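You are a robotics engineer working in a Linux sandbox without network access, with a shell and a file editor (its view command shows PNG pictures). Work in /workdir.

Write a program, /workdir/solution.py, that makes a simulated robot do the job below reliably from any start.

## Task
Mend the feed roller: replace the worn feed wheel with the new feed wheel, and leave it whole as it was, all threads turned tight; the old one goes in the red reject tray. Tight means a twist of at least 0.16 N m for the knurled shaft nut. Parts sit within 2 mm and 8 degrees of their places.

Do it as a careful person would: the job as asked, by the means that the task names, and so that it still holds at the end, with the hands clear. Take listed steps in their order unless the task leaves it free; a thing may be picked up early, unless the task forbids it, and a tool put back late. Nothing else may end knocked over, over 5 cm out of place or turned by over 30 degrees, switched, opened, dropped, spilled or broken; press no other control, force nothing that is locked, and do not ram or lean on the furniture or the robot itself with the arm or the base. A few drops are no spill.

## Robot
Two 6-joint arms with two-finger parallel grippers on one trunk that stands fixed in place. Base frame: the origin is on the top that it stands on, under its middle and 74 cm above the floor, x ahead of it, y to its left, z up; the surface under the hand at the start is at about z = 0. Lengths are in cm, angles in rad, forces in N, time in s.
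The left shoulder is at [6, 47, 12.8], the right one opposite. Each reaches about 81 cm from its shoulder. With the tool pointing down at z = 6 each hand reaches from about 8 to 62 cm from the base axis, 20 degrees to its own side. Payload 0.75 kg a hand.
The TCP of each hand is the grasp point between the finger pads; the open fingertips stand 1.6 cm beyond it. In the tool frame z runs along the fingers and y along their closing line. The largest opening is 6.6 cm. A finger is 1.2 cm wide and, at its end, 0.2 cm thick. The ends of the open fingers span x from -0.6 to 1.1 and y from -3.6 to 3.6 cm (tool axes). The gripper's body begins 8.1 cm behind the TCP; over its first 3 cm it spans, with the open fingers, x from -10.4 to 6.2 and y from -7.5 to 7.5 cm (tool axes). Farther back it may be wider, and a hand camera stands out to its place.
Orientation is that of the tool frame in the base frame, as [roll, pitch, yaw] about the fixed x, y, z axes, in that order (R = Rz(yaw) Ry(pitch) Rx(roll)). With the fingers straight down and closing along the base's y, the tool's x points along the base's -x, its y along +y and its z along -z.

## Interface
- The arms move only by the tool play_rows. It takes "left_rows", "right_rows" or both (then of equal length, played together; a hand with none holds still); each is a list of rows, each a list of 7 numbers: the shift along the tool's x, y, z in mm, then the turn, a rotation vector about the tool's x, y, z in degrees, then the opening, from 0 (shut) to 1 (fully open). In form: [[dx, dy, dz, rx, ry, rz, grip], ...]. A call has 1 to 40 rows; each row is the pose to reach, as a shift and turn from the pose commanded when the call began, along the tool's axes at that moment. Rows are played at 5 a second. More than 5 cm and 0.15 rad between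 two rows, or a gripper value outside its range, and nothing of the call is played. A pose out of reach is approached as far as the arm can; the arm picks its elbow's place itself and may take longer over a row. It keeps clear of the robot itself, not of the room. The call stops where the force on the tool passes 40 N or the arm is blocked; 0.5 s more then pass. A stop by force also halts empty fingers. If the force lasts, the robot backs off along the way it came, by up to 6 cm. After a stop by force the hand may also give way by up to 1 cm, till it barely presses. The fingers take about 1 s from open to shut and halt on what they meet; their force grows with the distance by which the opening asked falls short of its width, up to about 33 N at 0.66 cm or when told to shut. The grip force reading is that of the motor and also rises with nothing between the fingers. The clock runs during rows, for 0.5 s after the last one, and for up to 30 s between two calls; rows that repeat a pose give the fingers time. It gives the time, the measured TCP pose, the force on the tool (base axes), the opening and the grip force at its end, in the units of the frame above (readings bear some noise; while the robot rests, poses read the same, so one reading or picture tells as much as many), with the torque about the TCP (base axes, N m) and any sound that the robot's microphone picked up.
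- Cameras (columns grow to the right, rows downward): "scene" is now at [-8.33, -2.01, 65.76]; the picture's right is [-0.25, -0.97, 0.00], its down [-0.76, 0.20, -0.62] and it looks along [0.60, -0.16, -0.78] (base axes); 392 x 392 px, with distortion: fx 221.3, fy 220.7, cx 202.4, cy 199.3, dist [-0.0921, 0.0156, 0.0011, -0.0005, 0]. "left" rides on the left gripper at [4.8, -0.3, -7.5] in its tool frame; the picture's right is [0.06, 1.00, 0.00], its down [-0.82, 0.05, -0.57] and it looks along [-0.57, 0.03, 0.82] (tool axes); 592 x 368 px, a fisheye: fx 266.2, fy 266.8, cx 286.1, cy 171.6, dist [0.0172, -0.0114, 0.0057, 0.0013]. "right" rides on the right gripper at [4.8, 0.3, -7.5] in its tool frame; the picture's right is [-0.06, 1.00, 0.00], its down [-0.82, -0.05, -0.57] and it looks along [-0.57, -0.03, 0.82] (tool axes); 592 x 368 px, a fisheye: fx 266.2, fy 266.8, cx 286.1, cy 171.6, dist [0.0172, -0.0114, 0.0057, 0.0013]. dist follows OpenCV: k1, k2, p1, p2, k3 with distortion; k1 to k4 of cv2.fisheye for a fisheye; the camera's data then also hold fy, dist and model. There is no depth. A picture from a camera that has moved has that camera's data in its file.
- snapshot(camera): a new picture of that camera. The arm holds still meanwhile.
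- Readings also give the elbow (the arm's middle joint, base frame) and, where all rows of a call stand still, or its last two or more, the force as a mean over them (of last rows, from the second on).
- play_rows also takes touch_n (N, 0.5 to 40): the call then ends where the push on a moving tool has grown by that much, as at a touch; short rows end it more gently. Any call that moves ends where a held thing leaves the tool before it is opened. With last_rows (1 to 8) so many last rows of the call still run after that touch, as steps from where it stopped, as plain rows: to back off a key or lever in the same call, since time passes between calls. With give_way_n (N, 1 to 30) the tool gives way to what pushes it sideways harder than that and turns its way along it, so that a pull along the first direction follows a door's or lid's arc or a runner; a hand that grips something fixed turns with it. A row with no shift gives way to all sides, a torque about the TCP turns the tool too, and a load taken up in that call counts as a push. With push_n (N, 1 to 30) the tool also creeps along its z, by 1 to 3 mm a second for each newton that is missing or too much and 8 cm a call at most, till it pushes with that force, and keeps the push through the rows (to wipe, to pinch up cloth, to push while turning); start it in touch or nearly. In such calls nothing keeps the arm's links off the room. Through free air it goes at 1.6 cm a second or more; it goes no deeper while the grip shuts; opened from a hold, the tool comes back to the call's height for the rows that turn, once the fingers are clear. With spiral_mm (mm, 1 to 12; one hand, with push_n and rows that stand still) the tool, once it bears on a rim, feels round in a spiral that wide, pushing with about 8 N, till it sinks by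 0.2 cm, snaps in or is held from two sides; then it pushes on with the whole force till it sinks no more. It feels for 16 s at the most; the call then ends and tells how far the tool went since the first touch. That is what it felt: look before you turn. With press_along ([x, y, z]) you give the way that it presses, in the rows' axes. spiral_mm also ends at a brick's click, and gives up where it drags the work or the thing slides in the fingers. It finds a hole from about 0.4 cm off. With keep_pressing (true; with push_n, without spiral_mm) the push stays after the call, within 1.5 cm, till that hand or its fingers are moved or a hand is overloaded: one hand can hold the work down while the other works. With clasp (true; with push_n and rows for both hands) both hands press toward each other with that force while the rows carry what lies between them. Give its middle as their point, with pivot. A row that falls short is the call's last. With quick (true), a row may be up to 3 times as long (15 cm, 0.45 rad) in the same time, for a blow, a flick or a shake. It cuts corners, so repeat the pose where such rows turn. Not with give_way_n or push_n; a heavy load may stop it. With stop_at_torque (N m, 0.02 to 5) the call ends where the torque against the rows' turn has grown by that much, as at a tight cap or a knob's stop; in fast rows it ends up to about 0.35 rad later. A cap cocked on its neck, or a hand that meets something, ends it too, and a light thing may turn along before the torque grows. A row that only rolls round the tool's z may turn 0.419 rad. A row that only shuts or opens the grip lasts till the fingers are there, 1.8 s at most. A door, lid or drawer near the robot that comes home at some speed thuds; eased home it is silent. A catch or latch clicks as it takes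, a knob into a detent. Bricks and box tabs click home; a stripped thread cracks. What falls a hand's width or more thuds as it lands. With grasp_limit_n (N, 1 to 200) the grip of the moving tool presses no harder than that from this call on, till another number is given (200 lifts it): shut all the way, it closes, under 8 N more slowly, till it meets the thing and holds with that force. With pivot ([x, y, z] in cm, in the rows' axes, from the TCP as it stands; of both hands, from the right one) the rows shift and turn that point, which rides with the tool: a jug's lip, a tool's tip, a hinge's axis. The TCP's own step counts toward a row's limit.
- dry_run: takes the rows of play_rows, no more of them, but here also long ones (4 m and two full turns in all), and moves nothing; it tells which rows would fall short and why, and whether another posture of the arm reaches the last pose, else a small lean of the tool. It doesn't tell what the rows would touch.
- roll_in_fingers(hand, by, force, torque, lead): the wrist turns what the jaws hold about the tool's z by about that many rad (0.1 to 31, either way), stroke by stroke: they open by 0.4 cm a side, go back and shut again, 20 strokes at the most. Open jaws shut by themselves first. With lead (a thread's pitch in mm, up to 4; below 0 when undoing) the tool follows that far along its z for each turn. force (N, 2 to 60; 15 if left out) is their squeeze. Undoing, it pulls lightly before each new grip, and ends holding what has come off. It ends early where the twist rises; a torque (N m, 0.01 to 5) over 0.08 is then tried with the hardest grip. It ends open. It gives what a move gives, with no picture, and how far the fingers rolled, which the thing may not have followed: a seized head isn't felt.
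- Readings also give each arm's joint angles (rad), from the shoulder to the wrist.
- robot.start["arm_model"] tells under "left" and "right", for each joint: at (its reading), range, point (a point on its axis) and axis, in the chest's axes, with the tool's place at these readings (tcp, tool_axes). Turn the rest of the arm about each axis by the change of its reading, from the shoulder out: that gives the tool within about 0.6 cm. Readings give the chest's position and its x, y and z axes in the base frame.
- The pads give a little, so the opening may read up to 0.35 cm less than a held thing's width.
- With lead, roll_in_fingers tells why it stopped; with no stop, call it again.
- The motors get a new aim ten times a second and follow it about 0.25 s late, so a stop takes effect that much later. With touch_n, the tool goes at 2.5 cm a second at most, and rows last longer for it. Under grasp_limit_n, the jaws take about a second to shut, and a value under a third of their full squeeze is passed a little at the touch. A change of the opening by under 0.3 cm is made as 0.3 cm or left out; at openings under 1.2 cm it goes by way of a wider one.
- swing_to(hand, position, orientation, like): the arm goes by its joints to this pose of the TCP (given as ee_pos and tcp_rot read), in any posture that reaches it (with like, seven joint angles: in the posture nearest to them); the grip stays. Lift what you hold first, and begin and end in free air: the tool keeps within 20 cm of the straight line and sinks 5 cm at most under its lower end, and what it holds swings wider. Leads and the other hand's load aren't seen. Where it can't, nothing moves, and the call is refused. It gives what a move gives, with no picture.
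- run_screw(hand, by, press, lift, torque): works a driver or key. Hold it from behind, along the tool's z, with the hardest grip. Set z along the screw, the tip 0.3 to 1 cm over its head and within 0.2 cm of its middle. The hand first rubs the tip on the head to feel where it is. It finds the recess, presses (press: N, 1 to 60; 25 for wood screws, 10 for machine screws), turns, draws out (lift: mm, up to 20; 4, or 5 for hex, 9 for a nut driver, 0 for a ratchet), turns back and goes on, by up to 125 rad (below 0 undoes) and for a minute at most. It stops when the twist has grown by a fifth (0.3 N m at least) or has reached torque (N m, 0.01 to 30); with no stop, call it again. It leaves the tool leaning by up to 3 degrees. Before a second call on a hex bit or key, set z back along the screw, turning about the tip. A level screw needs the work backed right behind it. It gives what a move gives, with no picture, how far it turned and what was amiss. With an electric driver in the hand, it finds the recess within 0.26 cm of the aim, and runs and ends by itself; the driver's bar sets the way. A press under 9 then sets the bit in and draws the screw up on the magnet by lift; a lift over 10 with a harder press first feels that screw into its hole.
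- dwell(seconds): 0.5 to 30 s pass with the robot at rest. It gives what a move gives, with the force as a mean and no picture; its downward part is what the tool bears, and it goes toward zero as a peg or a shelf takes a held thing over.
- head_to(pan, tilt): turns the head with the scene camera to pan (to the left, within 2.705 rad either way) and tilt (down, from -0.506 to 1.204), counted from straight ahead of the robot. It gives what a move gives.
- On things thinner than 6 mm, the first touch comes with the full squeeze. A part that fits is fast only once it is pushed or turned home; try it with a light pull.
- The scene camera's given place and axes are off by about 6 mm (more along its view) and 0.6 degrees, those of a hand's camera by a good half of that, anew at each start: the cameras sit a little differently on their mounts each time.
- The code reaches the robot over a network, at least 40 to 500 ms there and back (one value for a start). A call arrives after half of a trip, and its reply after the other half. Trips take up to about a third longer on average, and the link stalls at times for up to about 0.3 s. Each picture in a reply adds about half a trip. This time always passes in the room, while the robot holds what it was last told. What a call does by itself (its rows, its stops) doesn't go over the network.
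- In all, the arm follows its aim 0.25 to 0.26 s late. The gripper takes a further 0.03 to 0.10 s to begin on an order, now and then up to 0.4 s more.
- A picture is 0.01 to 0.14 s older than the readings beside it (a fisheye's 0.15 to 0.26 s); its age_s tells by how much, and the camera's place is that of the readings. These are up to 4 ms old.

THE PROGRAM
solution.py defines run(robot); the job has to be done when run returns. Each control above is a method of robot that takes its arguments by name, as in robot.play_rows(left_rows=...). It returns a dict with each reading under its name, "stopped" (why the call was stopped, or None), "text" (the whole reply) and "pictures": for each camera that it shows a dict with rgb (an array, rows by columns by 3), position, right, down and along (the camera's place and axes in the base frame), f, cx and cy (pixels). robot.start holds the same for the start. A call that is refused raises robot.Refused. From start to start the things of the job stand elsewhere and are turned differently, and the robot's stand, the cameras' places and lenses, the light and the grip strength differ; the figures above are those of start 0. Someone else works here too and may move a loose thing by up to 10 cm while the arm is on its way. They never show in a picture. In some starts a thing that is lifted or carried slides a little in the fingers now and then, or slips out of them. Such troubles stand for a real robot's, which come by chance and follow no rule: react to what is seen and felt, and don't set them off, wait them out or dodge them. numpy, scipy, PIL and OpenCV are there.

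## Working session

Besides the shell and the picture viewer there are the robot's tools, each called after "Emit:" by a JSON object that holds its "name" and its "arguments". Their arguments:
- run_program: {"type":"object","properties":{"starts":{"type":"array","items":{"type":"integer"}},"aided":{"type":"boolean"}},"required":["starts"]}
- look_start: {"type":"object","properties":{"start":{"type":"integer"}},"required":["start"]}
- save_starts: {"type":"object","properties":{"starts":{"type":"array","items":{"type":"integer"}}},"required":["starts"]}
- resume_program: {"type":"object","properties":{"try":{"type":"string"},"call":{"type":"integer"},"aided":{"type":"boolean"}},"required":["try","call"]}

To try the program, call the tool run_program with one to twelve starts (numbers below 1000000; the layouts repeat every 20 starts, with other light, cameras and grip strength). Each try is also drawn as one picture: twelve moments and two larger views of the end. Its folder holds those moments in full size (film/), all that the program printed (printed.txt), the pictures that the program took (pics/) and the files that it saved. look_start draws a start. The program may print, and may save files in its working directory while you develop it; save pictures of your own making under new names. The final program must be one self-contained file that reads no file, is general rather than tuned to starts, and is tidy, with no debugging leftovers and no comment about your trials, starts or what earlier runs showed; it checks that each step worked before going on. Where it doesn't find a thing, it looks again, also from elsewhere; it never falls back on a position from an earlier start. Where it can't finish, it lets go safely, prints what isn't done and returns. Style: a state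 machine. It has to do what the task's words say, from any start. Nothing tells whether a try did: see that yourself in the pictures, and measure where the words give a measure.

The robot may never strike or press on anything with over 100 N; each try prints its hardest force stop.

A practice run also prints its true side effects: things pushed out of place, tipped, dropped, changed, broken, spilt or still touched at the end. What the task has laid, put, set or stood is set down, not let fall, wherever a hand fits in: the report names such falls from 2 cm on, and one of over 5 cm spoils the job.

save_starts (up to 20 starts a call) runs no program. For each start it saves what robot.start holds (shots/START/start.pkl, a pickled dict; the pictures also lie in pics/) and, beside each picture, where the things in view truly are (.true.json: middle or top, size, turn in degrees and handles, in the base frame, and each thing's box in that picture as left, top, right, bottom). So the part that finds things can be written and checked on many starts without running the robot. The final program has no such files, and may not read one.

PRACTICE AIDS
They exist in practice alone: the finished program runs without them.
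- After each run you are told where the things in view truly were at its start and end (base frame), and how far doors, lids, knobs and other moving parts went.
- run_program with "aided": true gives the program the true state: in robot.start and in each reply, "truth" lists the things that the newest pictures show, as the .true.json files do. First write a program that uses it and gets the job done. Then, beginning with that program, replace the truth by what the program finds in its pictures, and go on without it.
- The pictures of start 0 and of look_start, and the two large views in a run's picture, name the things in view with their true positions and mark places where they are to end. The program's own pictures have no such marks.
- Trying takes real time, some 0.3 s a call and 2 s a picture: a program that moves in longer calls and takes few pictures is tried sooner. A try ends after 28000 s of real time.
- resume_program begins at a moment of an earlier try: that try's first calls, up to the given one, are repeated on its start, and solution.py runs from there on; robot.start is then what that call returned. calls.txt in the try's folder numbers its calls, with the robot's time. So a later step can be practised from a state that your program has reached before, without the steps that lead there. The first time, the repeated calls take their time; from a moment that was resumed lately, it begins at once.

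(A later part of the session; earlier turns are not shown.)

```bash
cd /workdir; cat src/f_job.py
```

```text
# ---------------------------------------------------------------- the job

GAP = 1.7               # how much wider than a part the fingers open
STROKE = 5.0            # the wrist's turn in one stroke at the nut
NUT_FREE = SHAFT_TOP + NUT.half     # the nut's height as it leaves its thread
TIGHT = 0.30            # the twist to be read at the nut: 0.16 N m, the wrist's friction and a margin
PATIENCE = 12           # how often a step is begun with one thing
TURNS = np.radians(np.arange(-160, 161, 20))
LEANS = np.radians(np.arange(-42, 43, 7))

# Views over the bench: the TCP's distance and direction from the shoulder, and the hand's turn and lean.
OVERVIEWS = [(30, 35, -75, 0), (30, 55, 75, 0), (22, 45, 0, 0), (41, 45, 0, 5),
             (38, 20, 0, 0), (38, 68, 0, 0), (42, 35, -60, 0), (42, 55, 60, 0)]
# Views of the roller: the TCP's distance from the shaft and its height, and the hand's turn.
ROLLER_VIEWS = [(7, 26, 55), (8, 19, 0), (3, 27, 0), (7, 24, -85), (9, 18, -45), (7, 26, -45), (2, 24, -35)]


class State(Enum):
    FIND_ROLLER = auto()
    CALIBRATE = auto()
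    SURVEY = auto()
    CHOOSE = auto()
    SEARCH = auto()
    UNSCREW = auto()
    TAKE_OFF = auto()
    PARK = auto()
    DISCARD = auto()
    FETCH = auto()
    TURN_OVER = auto()
    PUT_ON = auto()
    SCREW_ON = auto()
    RUN_DOWN = auto()
    TIGHTEN = auto()
    INSPECT = auto()
    GIVE_UP = auto()
    WITHDRAW = auto()
    DONE = auto()


AFTER_SETBACK = {State.FIND_ROLLER: State.FIND_ROLLER, State.CALIBRATE: State.FIND_ROLLER,
                 State.GIVE_UP: State.WITHDRAW, State.WITHDRAW: State.DONE}


class Job:
    """The state machine. Each state is a method that returns the next; after a setback, CHOOSE starts
    afresh from where the things are known to be."""

    def __init__(self, robot):
        self.arm = Arm(robot)
        self.kinematics = self.arm.kinematics
        self.scene = Scene(self.arm)
        self.home = self.arm.tool
        self.pictures = [self.arm.picture_from(robot.start["pictures"]["right"])]
        self.state = State.FIND_ROLLER
        self.visits = Counter()
        self.trouble = None     # the last setback
        self.thing = None       # the thing being dealt with
        self.hold = None        # its pose in the tool's frame while it is held
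        self.span = 0.0         # the fingers' opening as they gripped it
        self.misses = 0         # the setbacks since then

    def run(self):
        while self.state is not State.DONE:
            self.state = self.step()
        self.report()

    def step(self):
        self.visits[self.state, self.thing] += 1
        if self.state is not State.CHOOSE and self.visits[self.state, self.thing] > PATIENCE:
            return State.GIVE_UP
        try:
            return getattr(self, self.state.name.lower())()
        except (Setback, self.arm.robot.Refused, ValueError, cv2.error) as trouble:
            self.trouble = str(trouble)
            self.misses += 1
            return AFTER_SETBACK.get(self.state, State.CHOOSE)

    def report(self):
        undone = [f"{part} is not home on the shaft" for part in self.scene.stack if part.where is not Where.SEATED]
        if self.scene.worn.where is not Where.TRAY:
            undone.append("the worn wheel is not in the reject tray")
        print(f"Not done: {'; '.join(undone)}. Last setback: {self.trouble}." if undone else "The roller is mended.")

    def favoured_turn(self):
        """The hand's turn to be preferred; it differs each time that a step is begun again."""
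        return rad((0, 70, -70, 140, -140)[(self.visits[self.state, self.thing] - 1) % 5])

    # ------------------------------------------------------------ moving and looking

    def move(self, *poses, **options):
        done = self.arm.move(*poses, **options)
        self.check_held()
        return done

    def travel(self, target, width=None):
        """Goes up, across and down to a pose."""
        if self.hold is None and self.arm.opening == 0:
            self.arm.grip(self.arm.width + GAP)
        rise = self.kinematics.overhead(self.arm.aim)
        if not self.arm.anchored and self.move(rise):
            self.arm.anchor()
        if not self.move(rise, self.kinematics.overhead(target), target, width=width):
            raise Setback("the arm was stopped on its way")

    def look(self):
        picture = self.arm.look()
        self.check_held()
        self.scene.take_in(picture)
        return picture

    def look_from(self, view):
        self.travel(view, FULL_OPENING)
        return self.look()

    def overviews(self):
        return [hand_pose(apply(upright(*self.kinematics.shoulder[:2], HIGH, rad(bearing)), (distance, 0, 0)),
                          rad(bearing + turn), rad(lean)) for distance, bearing, turn, lean in OVERVIEWS]

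    def facing(self, place, distance, height, turn):
        """The tool's pose at a distance before a place, with the camera looking toward it."""
        yaw = self.kinematics.bearing(place[:3, 3]) + turn
        return hand_pose(apply(upright(*place[:2, 3], height, yaw), (-distance, 0, 0)), yaw)

    def view_of(self, place, heights):
        """A pose for looking at a place, from as low as there is room for."""
        options = []
        for distance, height in [(6, low) for low in (*heights, CRUISE, HIGH)] + [(16, CRUISE)]:
            for turn in TURNS:
                wanted = self.facing(place, distance, height, turn)
                tool = self.kinematics.above(wanted, 0)
                cost = 0.08 * height + 0.3 * abs(turn - self.favoured_turn()) + 0.1 * (distance + apart(tool, wanted))
                options.append((cost, tool))
        return self.scene.roomiest(options, FULL_OPENING)

    def examine(self, thing, place):
        """Has a close look for a thing at a place, and tells whether it is there."""
        picture = self.look_from(self.view_of(place, (11, 15, 19) if thing.kind.round else ()))
        return self.scene.recognise(picture, thing, place)

    def examine_shaft(self, part):
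        view = self.facing(self.scene.roller, 7, 20, 0.4 * self.favoured_turn() - rad(25))
        return self.scene.find_on_shaft(self.look_from(view), part)

    # ------------------------------------------------------------ holding

    def shut(self, width):
        self.arm.grip(0)
        if not -0.55 < self.arm.width - width < 0.2:
            self.thing.where = Where.LOST
            raise Setback(f"{self.thing} was not gripped")

    def begin_hold(self):
        self.hold = best_way_up(self.thing.kind, inv(self.arm.tool) @ self.thing.place)
        self.thing.where, self.span, self.misses = Where.HAND, self.arm.width, 0

    def end_hold(self, where=Where.LOST):
        self.thing.place, self.thing.where, self.hold = self.arm.tool @ self.hold, where, None

    def check_held(self):
        if self.hold is not None and self.arm.width < self.span - 0.65:
            self.end_hold()
            raise Setback(f"{self.thing} slipped from the fingers")

    def measure_hold(self, picture):
        """Finds the part's pose in the fingers anew, as it may have slid, and tells whether that worked."""
        kind, to_camera = self.thing.kind, inv(self.arm.mount)
        fit = fit_thing(picture, kind, to_camera @ self.hold, (0.3, 0.3, 0.3, 0.03, 0.03))
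        for slide in (0.0, 0.5):
            other = fit_thing(picture, kind, to_camera @ shifted(self.hold, slide * UP), (0.4, 0.4, 0.4, 0.1, 0.1),
                              (14, 9, 5, 3, 2, 2))
            fit = other if other.count > 1.1 * fit.count else fit
        if fit.support > 0.5:
            self.hold = self.arm.mount @ keyed(picture, kind, fit.pose)
        return fit.support > 0.5

    def held_well(self):
        return self.misses < 2 and tilt_of(DOWN @ self.hold) < rad(4 if self.thing.kind is NUT else 12)

    def carrying(self, place):
        """The tool's pose that brings the held part to a place."""
        return place @ inv(self.hold)

    def foot(self):
        """The height of the held part's lowest point."""
        place = self.arm.tool @ self.hold
        return place[2, 3] - self.thing.kind.height_at(tilt_of(place))

    # ------------------------------------------------------------ states: finding things

    def find_roller(self):
        first = 4 * ((self.visits[self.state, None] - 1) % 2)
        for view in self.overviews()[first:first + 4]:
            self.travel(view, FULL_OPENING)
            self.pictures.append(self.arm.look())
        if not self.scene.find_roller(self.pictures):
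            raise Setback("the feed roller was not found")
        return State.CALIBRATE

    def calibrate(self):
        """Sights the roller from several sides, and sees which of its wheels is the worn one."""
        seen = []
        for distance, height, turn in ROLLER_VIEWS:
            self.travel(self.facing(self.scene.roller, distance, height, rad(turn)))
            self.pictures.append(self.arm.look())
            if self.scene.sight_roller(self.pictures[-1], (24, 16, 10, 6, 3, 2) if len(seen) < 3 else (10, 6, 3, 2)):
                seen.append(self.pictures[-1])
        if len(seen) < 5:
            raise Setback("the feed roller could not be measured")
        self.scene.find_worn(seen)
        return State.SURVEY

    def survey(self):
        """Maps the bench from the pictures so far, and sees where to look for the tray and the new wheel."""
        for picture in self.pictures:
            self.scene.take_in(self.arm.placed(picture))
        for thing in self.scene.things:
            if thing.where is Where.LOST:
                self.scene.guess(self.pictures, thing)
        self.pictures = []
        return State.CHOOSE

    def likely_places(self, thing):
        """Yields where a thing was last, then what the views about that place and over the bench suggest."""
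        last, views, tried = thing.place, self.overviews(), []
        if last is not None:
            yield last
            with contextlib.suppress(Setback):
                views.insert(0, self.view_of(last, ()))
        for view in views:
            for lead in self.scene.leads(self.look_from(view), thing):
                if all(apart(lead, other) > 3 for other in tried):
                    tried.append(lead)
                    yield lead

    def search(self):
        """Looks for a lost thing: on the shaft if it was lost there, and then wherever it may lie."""
        thing, last = self.thing, self.thing.place
        if last is not None and last[2, 3] > 5 and apart(last, self.scene.roller) < 10 and self.examine_shaft(thing):
            return State.CHOOSE
        for place in self.likely_places(thing):
            with contextlib.suppress(Setback):
                if self.examine(thing, place):
                    return State.CHOOSE
        raise Setback(f"{thing} was not found")

    # ------------------------------------------------------------ states: what comes next

    def due(self):
        """The part whose turn it is: the topmost down to the worn wheel, then the lowest that is missing."""
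        scene = self.scene
        if scene.worn.where is Where.SEATED:
            return max((part for part in scene.things if part.where is Where.SEATED), key=lambda part: part.seat)
        if scene.worn.where is not Where.TRAY:
            return scene.worn
        return next((part for part in scene.stack if part.where is not Where.SEATED), None)

    def choose(self):
        if self.hold is not None:
            if self.thing.kind in RIGHTED:
                return State.TURN_OVER if tilt_of(DOWN @ self.hold) > rad(30) else State.PARK
            if self.thing is not self.due() or not self.held_well():
                return State.PARK
            if self.thing is self.scene.worn:
                return State.DISCARD if self.scene.tray.lying else State.PARK
            return State.SCREW_ON if self.thing.kind is NUT else State.PUT_ON
        amiss = [thing for where in (Where.LOST, Where.HANGING, Where.ASTRAY)
                 for thing in self.scene.things if thing.where is where]
        self.thing = amiss[0] if amiss else self.due()
        if self.thing is None:
            return State.INSPECT
        if self.thing.where is Where.LOST:
            return State.SEARCH
        if self.thing.lying:
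            return State.FETCH
        return State.UNSCREW if self.thing.kind is NUT else State.TAKE_OFF

    # ------------------------------------------------------------ states: on the bench

    def grasp_for(self, part):
        """The grasp of a lying part with the most room, and its width: across the part and its teeth's tips, or
        else by its faces. One that is upturned is taken aslant."""
        kind, place = part.kind, part.place
        slant = LEANS[-1] if kind in RIGHTED else 0.0
        ahead, axis, across, by_faces = self.kinematics.bearing(place[:3, 3]), place[:3, 2], [], []
        first = yaw_of(place) + math.pi / 2 if tilt_of(place) < FLAT else math.atan2(axis[1], axis[0])
        for yaw in first + np.arange(0, 2 * math.pi - 0.01, kind.repeat or rad(15)):
            cost = 0.25 * abs(wrap(yaw - ahead) - self.favoured_turn())
            for lean in LEANS:
                tool = grasp_pose(kind, place, yaw, lean)
                if abs(tool[:3, 1] @ axis) < 0.15:
                    crooked = tilt_of(DOWN @ best_way_up(kind, inv(tool) @ place))
                    across.append((cost + 3 * abs(crooked - slant), tool))
                elif abs(tool[:3, 1] @ axis) > 0.97:
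                    by_faces.append((cost + abs(lean), tool))
        try:
            return self.scene.roomiest(across, kind.width + GAP, part), kind.width
        except Setback:
            return self.scene.roomiest(by_faces, 2 * kind.half + GAP, part), 2 * kind.half

    def fetch(self):
        """Takes a lying part up from the bench."""
        part, kind, place = self.thing, self.thing.kind, self.thing.place
        part.where = Where.LOST
        grasp, width = self.grasp_for(part)
        self.travel(self.kinematics.above(grasp, APPROACH), width + GAP)
        picture, edge_on = self.look(), width != kind.width
        if part.gone_in(picture) if edge_on else not self.scene.confirm(picture, part) or part.kind is not kind:
            raise Setback(f"{part} does not lie as it did")
        grasp = shifted(grasp, (part.place - place)[:3, 3])
        if not self.move(self.kinematics.above(grasp, 3), grasp, stride=0.8, touch_n=20.0):
            part.where = Where.LOST
            raise Setback(f"the hand met something over {part}")
        self.arm.settle(0.12)
        self.shut(width)
        self.begin_hold()
        self.move(self.kinematics.above(grasp, 3), stride=1.0)
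        return State.CHOOSE

    def standing(self, tool, point):
        """A pose of the tool, shifted so that the held part stands on a point."""
        place = tool @ self.hold
        return shifted(tool, point + self.thing.kind.height_at(tilt_of(place)) * UP - place[:3, 3])

    def hover_over(self, spots, floor, gap, tilt=0.0):
        """Brings the held part over the best of some spots, and gives the tool's pose that stands it there."""
        askew = {lean: abs(tilt_of(hand_pose(UP, 0, lean) @ self.hold) - tilt) for lean in LEANS}
        options = []
        for cost, spot_point in spots:
            point = np.r_[spot_point, floor]
            for turn in TURNS:
                for lean in LEANS:
                    tool = self.standing(hand_pose(point, self.kinematics.bearing(point) + turn, lean), point)
                    options.append((cost + 0.2 * abs(turn) + 0.1 * abs(lean) + 5 * askew[lean], tool))
        tool = self.scene.roomiest(options, self.span + gap)
        point = np.r_[(tool @ self.hold)[:2, 3], floor]
        self.travel(self.kinematics.above(tool, APPROACH))
        self.measure_hold(self.look())
        return self.standing(tool, point)

    def set_down(self, tool, floor, gap):
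        """Lowers the held part and lets go of it, unless it meets something too soon. Tells whether it did."""
        if self.move(self.kinematics.above(tool, 4), shifted(tool, 1.2 * UP), stride=1.2, touch_n=20.0):
            self.move(shifted(tool, -0.2 * UP), stride=0.3, touch_n=20.0)
        if self.foot() > floor + 0.6:
            return False
        self.end_hold()
        self.arm.grip(self.arm.width + gap)
        self.move(self.kinematics.above(tool, 4), self.kinematics.above(tool, APPROACH), stride=1.5)
        self.thing.place = upright(*self.thing.place[:2, 3], floor + self.thing.kind.half, yaw_of(self.thing.place))
        self.scene.confirm(self.look(), self.thing)
        return True

    def park(self):
        """Sets the held part down on a free spot of the bench."""
        tool = self.hover_over(self.scene.parking_spots(), 0.0, GAP)
        if not self.set_down(tool, 0.0, GAP):
            self.scene.bench.block(tool)
            raise Setback(f"{self.thing} met something on its way down")
        return State.CHOOSE

    def turn_over(self):
        """Stands the held part on its edge, from where the next grip lays it on its other face. The sprocket
        cannot stand so: it is dragged over its edge, and swivels between loosened pads."""
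        part, kind = self.thing, self.thing.kind
        tool = self.hover_over(self.scene.parking_spots(), 0.0, GAP, tilt=math.pi / 2)
        way = 2 * unit((tool @ self.hold)[:3, 2] * (1, 1, 0))
        self.move(shifted(tool, 2 * UP - way), shifted(tool, -0.2 * UP - way), stride=0.4)
        if self.foot() > 0.6:
            self.scene.bench.block(tool)
            raise Setback(f"{part} met something on its way down")
        if kind is UPTURNED_SPROCKET:
            self.arm.grip(0, force=12.0)
            self.move(shifted(tool, -0.6 * UP - way), shifted(tool, -1.0 * UP + way), stride=0.25)
        self.end_hold()
        part.kind, part.place = RIGHTED[kind], part.place @ DOWN
        self.arm.grip(self.span + GAP)
        self.move(self.kinematics.above(self.arm.aim, APPROACH), stride=1.5)
        return State.CHOOSE

    def discard(self):
        """Sets the worn wheel down in the tray."""
        tool = self.hover_over(self.scene.tray_spots(), TRAY_FLOOR, GAP / 2)
        if not self.scene.tray.lying or not self.set_down(tool, TRAY_FLOOR, GAP / 2):
            self.scene.tray.where = Where.LOST
            raise Setback("the tray is no longer where it was")
        return State.CHOOSE

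    # ------------------------------------------------------------ states: at the shaft

    def lift_off(self):
        """Lifts the held part clear of the shaft, or else lets go of it."""
        if not self.move(shifted(self.arm.aim, (SHAFT_TOP + 1 - self.foot()) * UP), stride=0.5):
            if self.foot() < SHAFT_TOP + 0.3:
                self.end_hold()
            raise Setback(f"{self.thing} did not come off the shaft")

    def take_off(self):
        """Takes the topmost part off the shaft."""
        part, kind = self.thing, self.thing.kind
        part.place = self.scene.on_shaft(part.place[2, 3])
        yaw = self.kinematics.bearing(part.place[:3, 3]) + 0.3 * self.favoured_turn() - rad(40)
        grasp = grasp_pose(kind, part.place, yaw)
        self.travel(shifted(grasp, max(2.5, SHAFT_TOP + TIP + 1.5 - grasp[2, 3]) * UP), kind.width + GAP)
        if not self.move(grasp, stride=0.8):
            part.where = Where.LOST
            raise Setback(f"the hand met something over {part}")
        self.arm.settle(0.08)
        self.shut(kind.width)
        self.begin_hold()
        self.lift_off()
        return State.CHOOSE

    def lined_up(self, height, turn):
        """The held part's pose on the shaft's axis at which it fits, with the hand turned about so far."""
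        place, period = self.scene.on_shaft(height), self.thing.kind.period
        wanted = self.kinematics.bearing(place[:3, 3]) + turn - yaw_of(self.carrying(place) @ DOWN)
        return place @ upright(0, 0, 0, period * round(wanted / period) if period else wanted)

    def hover_over_shaft(self, turn):
        """Brings the held part over the shaft and measures both; gives its pose as it meets the shaft's end."""
        kind = self.thing.kind
        self.travel(self.carrying(self.lined_up(SHAFT_TOP + 1.5 + kind.half, turn)))
        picture = self.look()
        if not self.measure_hold(picture) or not self.held_well():
            raise Setback(f"{self.thing} is not held well")
        self.scene.sight_roller(picture.hiding([(picture.tool @ self.hold, kind.solids)]))
        place = self.lined_up(SHAFT_TOP + kind.half, turn)
        self.move(self.carrying(shifted(place, 0.5 * UP)), stride=0.4)
        return place

    def pass_step(self, place, level):
        """Lowers the held part past a step of the shaft; where it bears on it, it feels round for the way in."""
        def at(x=0.0, y=0.0, yaw=0.0):
            return self.carrying(shifted(place, (x, y, level - 0.55 - SHAFT_TOP)) @ upright(0, 0, 0, yaw))
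        self.move(at(), stride=0.3)
        for radius, twist in ((0.35, rad(5)), (0.5, rad(9))):
            for rows in np.arange(1, 37).reshape(3, 12):
                if self.foot() < level - 0.27:
                    return True
                widths = radius * np.sqrt(rows / 36)
                self.move(*map(at, widths * np.cos(0.9 * rows), widths * np.sin(0.9 * rows),
                               twist * np.sin(rows * math.pi / 2)))
        return self.foot() < level - 0.27

    def put_on(self):
        """Lowers the held part down the shaft onto its seat."""
        part, kind = self.thing, self.thing.kind
        place = self.hover_over_shaft(0.3 * self.favoured_turn() - rad(25))
        passed = all(self.pass_step(place, level) for level in STEPS if level > part.seat)
        if passed:
            self.move(self.carrying(shifted(place, (part.seat - 0.25 - place[2, 3]) * UP)), stride=0.35)
        if not passed or self.foot() > part.seat - kind.half + 1.2:     # the shaft's end may stop the palm short
            self.lift_off()
            raise Setback(f"{part} did not go down the shaft")
        self.end_hold()
        self.arm.grip(kind.width + GAP)
        self.move(self.kinematics.overhead(self.arm.aim), stride=1.2)
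        self.examine_shaft(part)
        return State.CHOOSE

    # ------------------------------------------------------------ states: the nut

    def grip_nut(self, turn):
        """Takes hold of the nut on the shaft anew, on the wrist's axis and with the hand turned so far."""
        arm, place = self.arm, self.scene.on_shaft(self.thing.place[2, 3])
        grasp = grasp_pose(NUT, place, self.kinematics.bearing(place[:3, 3]) + turn) @ pose((PAD, 0, 0))
        if arm.anchored and arm.opening == 0 and apart(arm.tool, grasp) < 1:
            arm.grip(NUT.width + GAP)
            arm.roll(-turn - arm.goal[5], rate=0.4)
        else:
            self.travel(shifted(grasp, 2.5 * UP), NUT.width + GAP)
        self.move(grasp, stride=0.6)
        arm.settle(0.1)
        self.shut(NUT.width)

    def turn_nut(self, angle, **options):
        """Turns the gripped nut, clockwise for a positive angle, and tells whether it turned all the way."""
        before = self.arm.joints[5]
        done = self.arm.roll(angle, **options)
        height = self.thing.place[2, 3] - PITCH * (self.arm.joints[5] - before) / (2 * math.pi)
        self.thing.place, self.thing.where = self.scene.on_shaft(min(height, NUT_FREE)), Where.HANGING
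        return done

    def follows_pull(self):
        """Pulls lightly at the held nut, and tells whether it comes along."""
        before = self.arm.tool
        for lift, least in ((0.6, 0.1), (0.5, 0.4)):
            self.move(shifted(self.arm.aim, lift * UP), stride=0.2)
            if self.arm.tool[2, 3] - before[2, 3] < least:
                self.move(before, stride=0.4)
                return False
        return True

    def unscrew(self):
        """Undoes the nut stroke by stroke, till it follows a light pull."""
        self.scene.tight = False
        for _ in range(12):
            self.grip_nut(-STROKE / 2)
            self.turn_nut(-STROKE, rate=0.3)
            if self.thing.place[2, 3] > NUT_FREE - 0.12:
                self.begin_hold()
                if self.follows_pull():
                    self.lift_off()
                    return State.CHOOSE
                self.thing.where, self.hold = Where.HANGING, None
        self.thing.where = Where.LOST
        raise Setback("the nut did not come off")

    def screw_on(self):
        """Sets the nut on the shaft's end, and turns it till its thread has caught."""
        pressed = shifted(self.hover_over_shaft(STROKE / 2), -0.3 * UP)
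        self.arm.settle(0.07)
        self.move(self.carrying(pressed), stride=0.2)
        self.move(*[self.carrying(pressed @ upright(0, 0, 0, -turn)) for turn in np.linspace(0, STROKE, 41)[1:]],
                  turn=0.13)
        if self.follows_pull():
            self.thing.kind = UPTURNED_NUT if self.misses > 0 else NUT      # its two faces look alike
            raise Setback("the nut's thread did not catch")
        self.end_hold(Where.HANGING)
        self.thing.place = self.scene.on_shaft(NUT_FREE - PITCH * STROKE / (2 * math.pi))
        return State.RUN_DOWN

    def run_down(self):
        """Turns the nut down stroke by stroke, till the twist rises at its seat."""
        nut, binds = self.thing, 0
        while nut.place[2, 3] > nut.seat - 0.4 and binds < 2:
            self.grip_nut(STROKE / 2)
            if not self.turn_nut(STROKE, rate=0.2 if nut.place[2, 3] > nut.seat + 0.2 else 0.13, stop_at_torque=0.12):
                if nut.place[2, 3] < nut.seat + 0.25:
                    return State.TIGHTEN
                binds += 1
        nut.where = Where.LOST
        raise Setback("the nut did not run down")

    def tighten(self):
        """Turns the nut on in small steps till it is tight, and sees that it sits at its height."""
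        if self.arm.joints[5] > 2.0:
            self.grip_nut(0.0)
        twists = [0.0]
        while twists[-1] < TIGHT and len(twists) < 17:
            self.turn_nut(0.05, rate=0.025)
            twists.append(self.arm.twist())
        if twists[-1] < TIGHT and min(twists[-3:]) < 0.75 * TIGHT:
            return State.RUN_DOWN
        self.scene.tight, self.thing.where = True, Where.LOST
        self.examine_shaft(self.thing)
        return State.CHOOSE

    # ------------------------------------------------------------ states: the end

    def inspect(self):
        """Makes sure that the worn wheel still lies in the tray."""
        worn = self.scene.worn
        self.examine(worn, worn.place)
        return State.WITHDRAW if worn.where is Where.TRAY and self.scene.tray.lying else State.CHOOSE

    def give_up(self):
        """Sets down what the hand holds: on a free spot, or else on what is beneath it."""
        if self.hold is not None:
            with contextlib.suppress(Setback):
                self.park()
        if self.hold is not None:
            self.move(shifted(self.arm.aim, -self.foot() * UP), stride=0.5, touch_n=15.0)
            self.end_hold()
        return State.WITHDRAW

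    def withdraw(self):
        self.travel(self.home, FULL_OPENING)
        return State.DONE


def run(robot):
    Job(robot).run()
```

```bash
cd /workdir; cat src/d_arm.py; cat dev/lab.py; cat dev/mk.sh
```

```text
# ---------------------------------------------------------------- the arm and its hand

DOWN = np.diag([-1.0, 1.0, -1.0, 1.0])
TIP = 1.6               # the fingertips' end along the tool's z
PAD = 0.2               # where the pads hold a part best, along the tool's x
FULL_OPENING = 6.6
APPROACH = 6.5          # how far over its goal on the bench the hand stops for a look
CRUISE = 23.5           # the TCP's height at which a held part passes over the shaft
HIGH = 32.0             # and that at which it passes over everything
MOUNT = pose((4.785, 0.31, -7.42), (-0.4695, -0.4975, 1.5755))

# A finger's straight edges as its camera sees them, from the pad's plane: two ends and the outer side.
FINGER_EDGES = np.array([[(-0.13, 0, TIP), (-1.5, 0.38, -2), (0, -1, 0)],
                         [(-0.13, 0, TIP), (0.82, 0, TIP), (0, -1, 0)],
                         [(0.82, 0.27, TIP), (1.35, 1.36, -1), (1, 0, 1)]])


def hand_pose(point, yaw, lean=0.0):
    """The tool's pose with the TCP at a point, the camera behind it and the fingers leaning ahead."""
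    return upright(*point, yaw) @ pose(turn=(0, -lean, 0)) @ DOWN


def grasp_pose(kind, place, yaw, lean=0.0):
    """The tool's pose with the pads on either side of a part, and the fingertips clear of what it stands on."""
    spare = kind.height_at(tilt_of(place)) - kind.tips - 0.6 * abs(math.sin(lean))
    return hand_pose(place[:3, 3], yaw, lean) @ pose((-PAD, 0, min(spare, 0.8) / math.cos(lean) - TIP))


def finger_edges(width):
    points, tangents, sides = [], [], []
    for mirror in np.array([(1, 1, 1), (1, -1, 1)]):
        for (first, last, side), shares in zip(FINGER_EDGES, ((0.08, 1, 12), (0.2, 0.8, 5), (0.08, 1, 10))):
            for share in np.linspace(*shares):
                points.append((first + share * (last - first) + (0, width / 2, 0)) * mirror)
                tangents.append((last - first) * mirror)
                sides.append(side * mirror)
    points = np.array(points)

    def edges(eye):
        normals = unit(np.cross(tangents, points - eye))
        return points, normals * np.sign((normals * sides).sum(1))[:, None], np.full(len(points), "dark")
    return edges


def hide_fingers(picture, mount, width):
    inner, outer = FINGER_EDGES[0], FINGER_EDGES[2]
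    line = np.vstack([inner[0] + np.linspace(2.4, 0, 12)[:, None] * (inner[1] - inner[0]),
                      outer[0] + np.linspace(0, 1.6, 8)[:, None] * (outer[1] - outer[0]),
                      [(2.6, 3.5, -3.6), (2.6, 6.5, -3.6), (-3, 9, -7)]]) + (0, width / 2, 0)
    mask = np.zeros(picture.hidden.shape, np.uint8)
    for mirror in (1, -1):
        cv2.fillPoly(mask, [np.int32(picture.project(apply(inv(mount), line * (1, mirror, 1))))], 1)
    picture.hidden = np.float32(cv2.dilate(mask, np.ones((7, 7))))


def hand_points(width):
    """Points over the undersides of the fingers, the camera and the gripper's body, in the tool's frame."""
    def sheet(x0, x1, y0, y1, z):
        x, y = np.meshgrid(np.linspace(x0, x1, int(x1 - x0) + 2), np.linspace(y0, y1, int(y1 - y0) + 2))
        points = np.stack([x.ravel(), y.ravel(), np.full(x.size, z)], 1)
        return np.vstack([points, points * (1, -1, 1)])
    half = width / 2
    return np.vstack([sheet(-0.6, 1.1, half, half + 0.5, TIP), sheet(-1, 1.3, half, half + 1.2, 0.2),
                      sheet(-1.8, 2, half, half + 2.5, -1.5), sheet(-2.8, 2.8, half, half + 4.2, -3.8),
                      sheet(3.5, 7, 0, 2.5, -6), sheet(-10.4, 6.2, 0, 7.5, -8.1), sheet(-4, 6.2, 0, 4, -15)])


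class Kinematics:
    """The right arm's six moving joints."""
    MOVING = [0, 1, 3, 4, 5, 6]

    def __init__(self, start):
        model = start["arm_model"]["right"]
        chest = pose(start["chest position"], Rotation.from_matrix(np.transpose(start["chest axes"])).as_rotvec())
        self.home = np.array(model["at"])[self.MOVING]
        self.limits = np.array(model["range"])[self.MOVING]
        self.limits[0, 0], self.limits[1, 0] = -0.75, -0.62       # the arm stays out in front of its shoulder
        self.limits[3], self.limits[4, 0] = (-1.3, 1.3), 0.35     # a wrist that is nearly straight may flip
        self.points = apply(chest, model["point"])[self.MOVING]
        self.axes = unit(np.array(model["axis"]) @ chest[:3, :3].T)[self.MOVING]
        self.tool = chest @ pose(model["tcp"], Rotation.from_matrix(np.transpose(model["tool_axes"])).as_rotvec())
        self.shoulder = self.points[1]
        self.span = norm(self.points[2] - self.points[1]) + norm(self.points[4] - self.points[2])
        self.wrist = apply(inv(self.tool), self.points[4])

    def chain(self, joints):
        """The tool's pose, and each joint's place and axis."""
        frame, points, axes = np.eye(4), [], []
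        for point, axis, angle in zip(self.points, self.axes, joints - self.home):
            points.append(apply(frame, point))
            axes.append(frame[:3, :3] @ axis)
            turn = pose(turn=axis * angle)
            turn[:3, 3] = point - turn[:3, :3] @ point
            frame = frame @ turn
        return frame @ self.tool, np.array(points), np.array(axes)

    def forward(self, joints):
        return self.chain(joints)[0]

    def inverse(self, target, joints):
        joints = np.array(joints, float)
        for _ in range(25):
            tool, points, axes = self.chain(joints)
            error = (step_between(tool, target).reshape(2, 3) @ tool[:3, :3].T).ravel()
            change = np.linalg.solve(np.vstack([np.cross(axes, tool[:3, 3] - points).T, axes.T]), error)
            joints += change * min(1.0, 0.4 / max(abs(change).max(), 1e-9))
            if abs(change).max() < 1e-5:
                break
        return joints

    def bearing(self, point):
        """The direction from the shoulder to a point."""
        return math.atan2(point[1] - self.shoulder[1], point[0] - self.shoulder[0])

    def heading(self, tool):
        """The tool's yaw, counted within the half turns either side of the arm that the wrist allows."""
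        ahead = self.bearing(apply(tool, self.wrist))
        return ahead + wrap(yaw_of(tool @ DOWN) - ahead)

    def reach(self, tool):
        """The joint angles for a pose, or None where it is not well within reach."""
        stretch = apply(tool, self.wrist) - self.shoulder
        if norm(stretch) > self.span - 0.9 or norm(stretch[:2]) < 16:
            return None
        ahead = self.bearing(apply(tool, self.wrist))
        joints = self.inverse(tool, [ahead, 0, 1.3, 0, 1.8, ahead - self.heading(tool)])
        within = (joints > self.limits[:, 0] + 0.07) & (joints < self.limits[:, 1] - 0.07)
        return joints if within.all() and np.allclose(self.forward(joints), tool, atol=0.01) else None

    def above(self, tool, by):
        """A pose that much higher than another, drawn toward the shoulder as far as reach demands."""
        raised, inward = shifted(tool, by * UP), unit((self.shoulder - tool[:3, 3]) * (1, 1, 0))
        drawn = (shifted(raised, distance * inward) for distance in range(25))
        return next((other for other in drawn if self.reach(other) is not None), raised)

    def overhead(self, tool):
        """The pose from where the hand may go across: high, and hanging straight down from where the wrist was."""
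        hanging = hand_pose((*apply(tool, self.wrist)[:2], tool[2, 3]), yaw_of(tool @ DOWN))
        return self.above(hanging, max(0.0, CRUISE - tool[2, 3]))

    def between(self, first, last, stride, turn):
        """Poses along the straight way between two, turning the way round that the wrist can."""
        yaws = [self.heading(end) for end in (first, last)]
        leans = [Rotation.from_matrix((upright(0, 0, 0, -yaw) @ end @ DOWN)[:3, :3]).as_rotvec()
                 for yaw, end in zip(yaws, (first, last))]
        ends = np.array([np.r_[end[:3, 3], yaw, lean] for end, yaw, lean in zip((first, last), yaws, leans)])
        change = ends[1] - ends[0]
        count = math.ceil(max(norm(change[:3]) / stride, norm(change[3:]) / turn, 1))
        return [upright(*at[:4]) @ pose(turn=at[4:]) @ DOWN for at in np.linspace(*ends, count + 1)[1:]]

    def sweep(self, tool, width):
        """Points under the hand and the forearm at a pose and on the way down to it; None if it is out of reach."""
        joints = self.reach(tool)
        if joints is None:
            return None
        near = self.above(tool, np.clip(CRUISE - tool[2, 3], 0, APPROACH))
        way = [near, *self.between(near, self.overhead(near), 5, 0.25)]
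        if any(self.reach(other) is None for other in way):
            return None
        elbow, wrist = self.chain(joints)[1][[2, 4]]
        side = unit(np.cross(elbow - wrist, UP))
        forearm = [wrist + share * (elbow - wrist) + across * side - 3.2 * UP
                   for share in np.linspace(0, 0.6, 16) for across in np.linspace(-3, 3, 7)]
        return np.vstack([forearm] + [apply(other, hand_points(width)) for other in (tool, *way)])


class Arm:
    """Moves the right hand to true poses: it makes up for the joints' zero errors, sag and friction."""

    def __init__(self, robot):
        self.robot = robot
        self.kinematics = Kinematics(robot.start)
        self.zeros = np.zeros(6)
        self.mount = MOUNT
        self.given_mounts = []      # the camera's place as each picture gives it, in steps from MOUNT
        self.bench_colour = None
        self.read(robot.start)
        self.opening = min(1.0, self.width / FULL_OPENING)
        self.rebase()

    def read(self, reply):
        self.reply = reply
        self.width = reply["right_width"]
        measured = pose(reply["right_ee_pos"], Rotation.from_euler("xyz", reply["right_tcp_rot"]).as_rotvec())
        self.joints = self.kinematics.inverse(measured, np.array(reply["right_joint angles"])[Kinematics.MOVING])

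    def lead(self, joints, ways):
        """How far a command has to lead the joints to move them these ways (-1 to 1; 0 holds them)."""
        lever = norm((self.kinematics.chain(joints)[1][4] - self.kinematics.shoulder)[:2])
        sag = np.array([0, 4 - 0.57 * lever, -7, 0, 0, 0])
        friction = np.array([3.2, 7.6 + 0.28 * lever, 6.4, 3, 3.4, 3.3])
        return 1e-3 * (sag + ways * friction)

    def rebase(self):
        """Starts afresh from the measured joints. After a stop the robot commands a pose near them."""
        self.goal, self.ways, self.anchored = self.joints, np.zeros(6), False
        self.command = self.joints + 0.6 * self.lead(self.joints, self.ways)

    def anchor(self):
        """Makes the commanded pose known again, by a swing to where the hand is. It needs free air."""
        if self.anchored:
            return
        command, like = self.goal + self.lead(self.goal, self.ways), np.zeros(7)
        tool, like[Kinematics.MOVING] = self.kinematics.forward(command), command
        try:
            self.anchored = self.call("swing_to", hand="right", position=tool[:3, 3].tolist(), like=like.tolist(),
                                      orientation=Rotation.from_matrix(tool[:3, :3]).as_euler("xyz").tolist())
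        except self.robot.Refused:
            return
        self.command = command if self.anchored else self.command

    def call(self, name, **arguments):
        """Returns whether the call ran to its end."""
        self.read(getattr(self.robot, name)(**arguments))
        if self.reply["stopped"]:
            self.rebase()
        return not self.reply["stopped"]

    def tool_at(self, joints):
        return self.kinematics.forward(joints + self.zeros)

    def joints_for(self, tool, near):
        return self.kinematics.inverse(tool, near + self.zeros) - self.zeros

    @property
    def tool(self):
        return self.tool_at(self.joints)

    @property
    def aim(self):
        return self.tool_at(self.goal)

    def twist(self):
        """The torque with which the hand is turning something clockwise, from two readings."""
        first = self.reply["right_moment"][2]
        self.call("dwell", seconds=0.5)
        return (first + self.reply["right_moment"][2]) / 2

    def play(self, commands, width=None, **options):
        """Plays rows of joint angles."""
        self.opening = self.opening if width is None else min(1.0, width / FULL_OPENING)
        for first in range(0, len(commands), 40):
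            origin, batch = self.kinematics.forward(self.command), commands[first:first + 40]
            steps = [step_between(origin, self.kinematics.forward(joints)) for joints in batch]
            rows = [np.r_[10 * step[:3], np.degrees(step[3:]), self.opening].tolist() for step in steps]
            self.command = batch[-1].copy()
            if not self.call("play_rows", right_rows=rows, **options):
                return False
        return True

    def move(self, *poses, stride=2.5, turn=0.11, **options):
        """Goes through poses, `stride` a row, and tells whether it got there. Each joint's command leads it by
        what its friction takes."""
        commands, reached = [self.command], self.joints
        for target in poses:
            for tool in self.kinematics.between(self.aim, target, stride, turn):
                self.goal = self.joints_for(tool, self.goal)
                self.ways, reached = np.clip(self.ways + (self.goal - reached) / 0.0012, -1, 1), self.goal
                command = self.goal + self.lead(self.goal, self.ways)
                step = step_between(self.kinematics.forward(commands[-1]), self.kinematics.forward(command))
                pieces = math.ceil(max(norm(step[:3]) / 4.5, norm(step[3:]) / 0.135, 1))
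                commands += list(np.linspace(commands[-1], command, pieces + 1)[1:])
        done = self.play(commands[1:], **options)
        if abs(self.goal - self.joints).max() > 0.5 or norm((self.aim - self.tool)[:3, 3]) > 4:
            self.rebase()
            return False
        return done

    def settle(self, tolerance=0.1, tries=5):
        """Brings the free hand onto its goal: it nudges the joints that are astray and holds the others."""
        for _ in range(tries):
            error = step_between(self.tool, self.aim)
            if norm(error[:2]) < tolerance and abs(error[2]) < 1.5 * tolerance and norm(error[3:]) < 0.012:
                return
            short = self.goal - self.joints
            astray = abs(short) > tolerance * np.array([0.012, 0.025, 0.025, 0.025, 0.025, 0.05])
            self.ways = np.sign(short) * astray
            aim = np.where(astray, self.goal, self.joints)
            if not self.play([aim + self.lead(aim, share * self.ways) for share in (0.7, 1.0)]):
                return

    def grip(self, width, force=200.0):
        self.opening = min(1.0, width / FULL_OPENING)
        return self.call("play_rows", right_rows=[[0, 0, 0, 0, 0, 0, self.opening]] * 2, grasp_limit_n=force)

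    def roll(self, angle, rate=0.35, **options):
        """Turns the last joint alone, clockwise as seen from above for a positive angle."""
        count = math.ceil(abs(angle) / rate)
        turn = np.array([0, 0, 0, 0, 0, angle])
        self.goal = self.goal + turn
        return self.play([self.command + turn * (i + 1) / count for i in range(count)], **options)

    def rest(self):
        for _ in range(6):
            before = self.joints
            self.call("dwell", seconds=0.5)
            if abs(self.joints - before).max() < 0.003:
                return

    def picture_from(self, shot):
        picture = Picture(shot, self.bench_colour)
        axes = Rotation.from_matrix(np.transpose([shot["right"], shot["down"], shot["along"]]))
        camera = pose(shot["position"], axes.as_rotvec())
        self.given_mounts.append(step_between(self.kinematics.forward(self.joints) @ MOUNT, camera))
        tool = camera @ inv(moved(MOUNT, np.median(self.given_mounts, 0)))
        picture.joints = self.kinematics.inverse(tool, self.joints)
        picture.width = self.width
        self.bench_colour = picture.bench
        return self.placed(picture)

    def placed(self, picture):
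        """Gives a picture the poses of tool and camera, as they are known by now."""
        picture.tool = self.tool_at(picture.joints)
        picture.camera = picture.tool @ self.mount
        hide_fingers(picture, self.mount, picture.width)
        return picture

    def look(self):
        self.rest()
        return self.picture_from(self.robot.snapshot(camera="right")["pictures"]["right"])


class Calibration:
    """Finds the joints' zero errors, the camera's mount and the roller's place from sightings of
    the roller and of the fingers."""
    SPREAD = np.array([0.01, 0.015, 0.015, 0.04, 0.04, 0.04, 0.3, 0.3, 0.4, 0.006, 0.006, 0.006, 3, 3, 0.3])

    def __init__(self, arm):
        self.arm = arm
        self.values = np.zeros(15)
        self.origin = np.eye(4)
        self.sightings = []

    def roller_at(self, values):
        return self.origin @ upright(values[12], values[13], 0, values[14])

    @property
    def roller(self):
        return self.roller_at(self.values)

    def add(self, fit, joints=None):
        """Takes in a fit of the roller seen at these joint angles, or without them one of the fingers."""
        floor = (0.03, 0.03, 0.03, 0.0012, 0.0012, 0.001) if joints is not None else (0.06,) * 3 + (0.004,) * 3
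        covariance = inv(fit.information + 1e-3 * np.eye(6)) + np.diag(np.square(floor))
        self.sightings.append((joints, fit.pose, np.linalg.cholesky(inv(covariance)).T))
        self.values = least_squares(self.misfit, self.values, x_scale=self.SPREAD).x
        self.arm.zeros, self.arm.mount = self.values[:6], moved(MOUNT, self.values[6:12])

    def misfit(self, values):
        to_camera, errors = inv(moved(MOUNT, values[6:12])), [values / self.SPREAD]
        for joints, seen, weight in self.sightings:
            thing = np.eye(4)
            if joints is not None:
                thing = inv(self.arm.kinematics.forward(joints + values[:6])) @ self.roller_at(values)
            error = weight @ step_between(seen, to_camera @ thing)
            errors.append(error / (1 + error @ error / 20) ** 0.25)
        return np.concatenate(errors)


import pickle,glob,sys,time
for f in sorted(glob.glob('/workdir/src/[a-y]_*.py')): exec(compile(open(f).read(),f,'exec'),globals())
np.set_printoptions(precision=3,suppress=True,linewidth=200)
OLD={}; OLD['__name__']='__main__'; exec(open('/workdir/dev/base2.py').read(),OLD)
def T4(R,t): T=np.eye(4); T[:3,:3]=R; T[:3,3]=t; return T
def oldviews(run,ck):
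    a=OLD['resume'](None,'014_start0',250); V=OLD['snaps'](a,OLD['load'](run)); out=[]
    for v in V:
        p=Picture(v.pic); p.cam=T4(*a.cam(v.q)); tp,tR=a.pose(v.q); p.tool=T4(tR,tp); p.width=v.w; p.truth=v.truth; out.append(p)
    return a,out
def show(p,box=None,S=3,dbg=True):
    img=(255*(p.rgb/255)**0.7).astype(np.uint8); img=cv2.resize(img,None,fx=S,fy=S,interpolation=cv2.INTER_CUBIC)
    P=lambda q: tuple(np.round(((q+0.5)*S-0.5)*16).astype(int))
    if dbg and hasattr(p,'debug'):
        for px,n,d,f,c in zip(*p.debug):
            cv2.circle(img,P(px),16,(0,255,0) if c else (255,0,255) if f else (255,0,0),-1,cv2.LINE_AA,4)
            if f and not c: cv2.line(img,P(px),P(px+d*n),(255,0,255),1,cv2.LINE_AA,4)
    cs,_=cv2.findContours(cv2.resize((p.hidden>0.5).astype(np.uint8),None,fx=S,fy=S),cv2.RETR_LIST,cv2.CHAIN_APPROX_NONE); cv2.drawContours(img,cs,-1,(0,200,255),1)
    if box is not None: img=img[int(box[1]*S):int(box[3]*S),int(box[0]*S):int(box[2]*S)]
    return img
def sheet(ims,n,out='/tmp/a.png'):
    h=max(i.shape[0] for i in ims); w=max(i.shape[1] for i in ims); M=np.zeros((h*((len(ims)+n-1)//n),w*n,3),np.uint8)
    for k,i in enumerate(ims): M[k//n*h:k//n*h+i.shape[0],k%n*w:k%n*w+i.shape[1]]=i
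    cv2.imwrite(out,M[...,::-1])
def rectify(p,T,z,half=3,S=80):
    g=np.arange(-half,half,1/S)+0.5/S; P=np.stack([*np.meshgrid(g,g,indexing='ij'),np.full((len(g),len(g)),z)],-1)
    im=cv2.remap(p.rgb,p.project(apply(T,P)).astype('f'),None,cv2.INTER_CUBIC); return (255*(np.clip(im,0,255)/255)**0.7).astype(np.uint8)
def dev(*a): pass
class _R: pass
def start_of(s):
    r=_R(); r.start=pickle.load(open(f'/workdir/shots/{s%20}/start.pkl','rb')); return r
def pictures(run,want=lambda n,ex:True):
    L,D=pickle.load(open(f'/workdir/runs/{run}/log.pkl','rb')); r=start_of(int(run.split('start')[1])); job=Job(r); arm=job.arm; out=[]
    if L[0][1]=='start': r.start=L[0][3]; job=Job(r); arm=job.arm
    for n,name,k,o,ex in L:
        if name=='snapshot' and want(n,ex):
            arm.zeros,arm.mount,arm.width,arm.joints=ex['zeros'],ex['mount'],ex['width'],ex['joints']; p=arm.picture_from(o['pictures']['right']); p.n=n; p.ex=ex; p.truth=o.get('truth'); out.append(p)
    return job,out
def checkpoint(run,n):
    import types
    m=types.ModuleType('sol'); m.__dict__.update(globals()); sys.modules['sol']=m
    class U(pickle.Unpickler):
        def persistent_load(s,i): return _R() if i=='robot' else eval(i)
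    return U(open(f'/workdir/runs/{run}/ck_{n}.pkl','rb')).load()[0]
def replay(run):
    """Calibrates from a plain try's pictures; returns job and {number: picture}."""
    import json
    job=Job(start_of(int(run.split('start')[1]))); arm=job.arm; P={}
    for f in sorted(glob.glob(f'/workdir/runs/{run}/pics/*_right.png')):
        s=json.load(open(f[:-4]+'.json')); s={k:np.array(v) if isinstance(v,list) else v for k,v in s.items()}; s['rgb']=cv2.imread(f)[...,::-1]
        C=pose(s["position"],Rotation.from_matrix(np.transpose([s["right"],s["down"],s["along"]])).as_rotvec())@inv(MOUNT)
        a=job.kinematics.bearing(apply(C,job.kinematics.wrist)); arm.joints=job.kinematics.inverse(C,[a,0,1.3,0,1.8,a-job.kinematics.heading(C)])
        P[int(f.split('/')[-1][:3])]=arm.picture_from(s)
    L=list(P.values()); sc=job.scene; sc.find_roller(L[:5]); k=0
    for p in L[5:12]: k+=sc.sight_roller(arm.placed(p),(24,16,10,6,3,2) if k<3 else (10,6,3,2))
    for p in L: arm.placed(p)
    for p in L[:14]: sc.bench.carve(p)
    return job,P
#!/bin/bash
# mk.sh [extra python lines or file]
cd /workdir; cat src/[a-y]_*.py dev/z_dev.py > solution.py
if [ -f "$1" ]; then cat "$1" >> solution.py; else echo "$1" >> solution.py; fi
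python3 -c "import ast;ast.parse(open('solution.py').read())"
```

```bash
cd /workdir; (time python dev/flats.py 042 043) 2>&1 | tail -8; cat /tmp/t1.txt | tail -50
```

```text
[(('bearing', 'ok'), 42), (('feed wheel', 'ok'), 61), (('nut', 'ok'), 38), (('nut', 'tilt'), 4), (('spacer', 'ok'), 43), (('spacer', 'tilt'), 1), (('sprocket', 'ok'), 40)]
[('nut', 'tilt', '204:319'), ('nut', 'tilt', '206:312'), ('nut', 'tilt', '209:338'), ('nut', 'tilt', '212:315'), ('spacer', 'tilt', '218:157')]

real	0m36.458s
user	1m9.671s
sys	0m1.773s
38_43:155 nut T90 z11 t90 e0.1 axis 11 
38_43:162 nut T90 z11 t90 e0.2 axis 9 
38_43:170 nut T90 z11 t90 e0.0 axis 9 
38_43:176 nut T90 z11 t90 e0.1 axis 10 
38_43:217 nut T90 z11 t84 e0.4 axis 166 
38_43:225 nut T90 z11 t90 e0.2 axis 166 
38_43:229 nut T90 z11 t90 e0.2 axis 167 
38_45:148 nut T90 z24 t90 e0.2 axis 126 
38_45:156 nut T90 z11 t90 e0.2 axis 125 
38_46:182 spacer T90 z15 t90 e0.3 axis 179 
38_46:195 spacer T90 z11 t90 e0.1 axis 178 
38_46:198 spacer T90 z11 t90 e0.1 axis 178 
38_46:207 spacer T90 z11 t90 e0.1 axis 179 
38_48:190 spacer T90 z11 NONE <<
38_48:193 spacer T90 z23 t90 e0.1 axis 67 
38_48:215 spacer T90 z11 t75 e0.7 axis 67 <<
38_48:256 spacer T90 z11 NONE <<
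38_48:259 spacer T90 z24 t78 e0.1 axis 75 <<
38_48:288 spacer T90 z11 NONE <<
38_48:645 spacer T90 z19 t90 e0.1 axis 117 
38_48:717 spacer T90 z15 t90 e0.1 axis 117 
38_47:201 bearing T148 z15 t0 e0.7 axis 0 <<
38_47:204 bearing T148 z24 t0 e0.8 axis 0 <<
38_47:208 bearing T148 z11 t28 e0.4 axis 10 
38_47:299 bearing T28 z11 t25 e0.2 axis 46 
37_29:144 nut T0 z23 NONE <<
84
```

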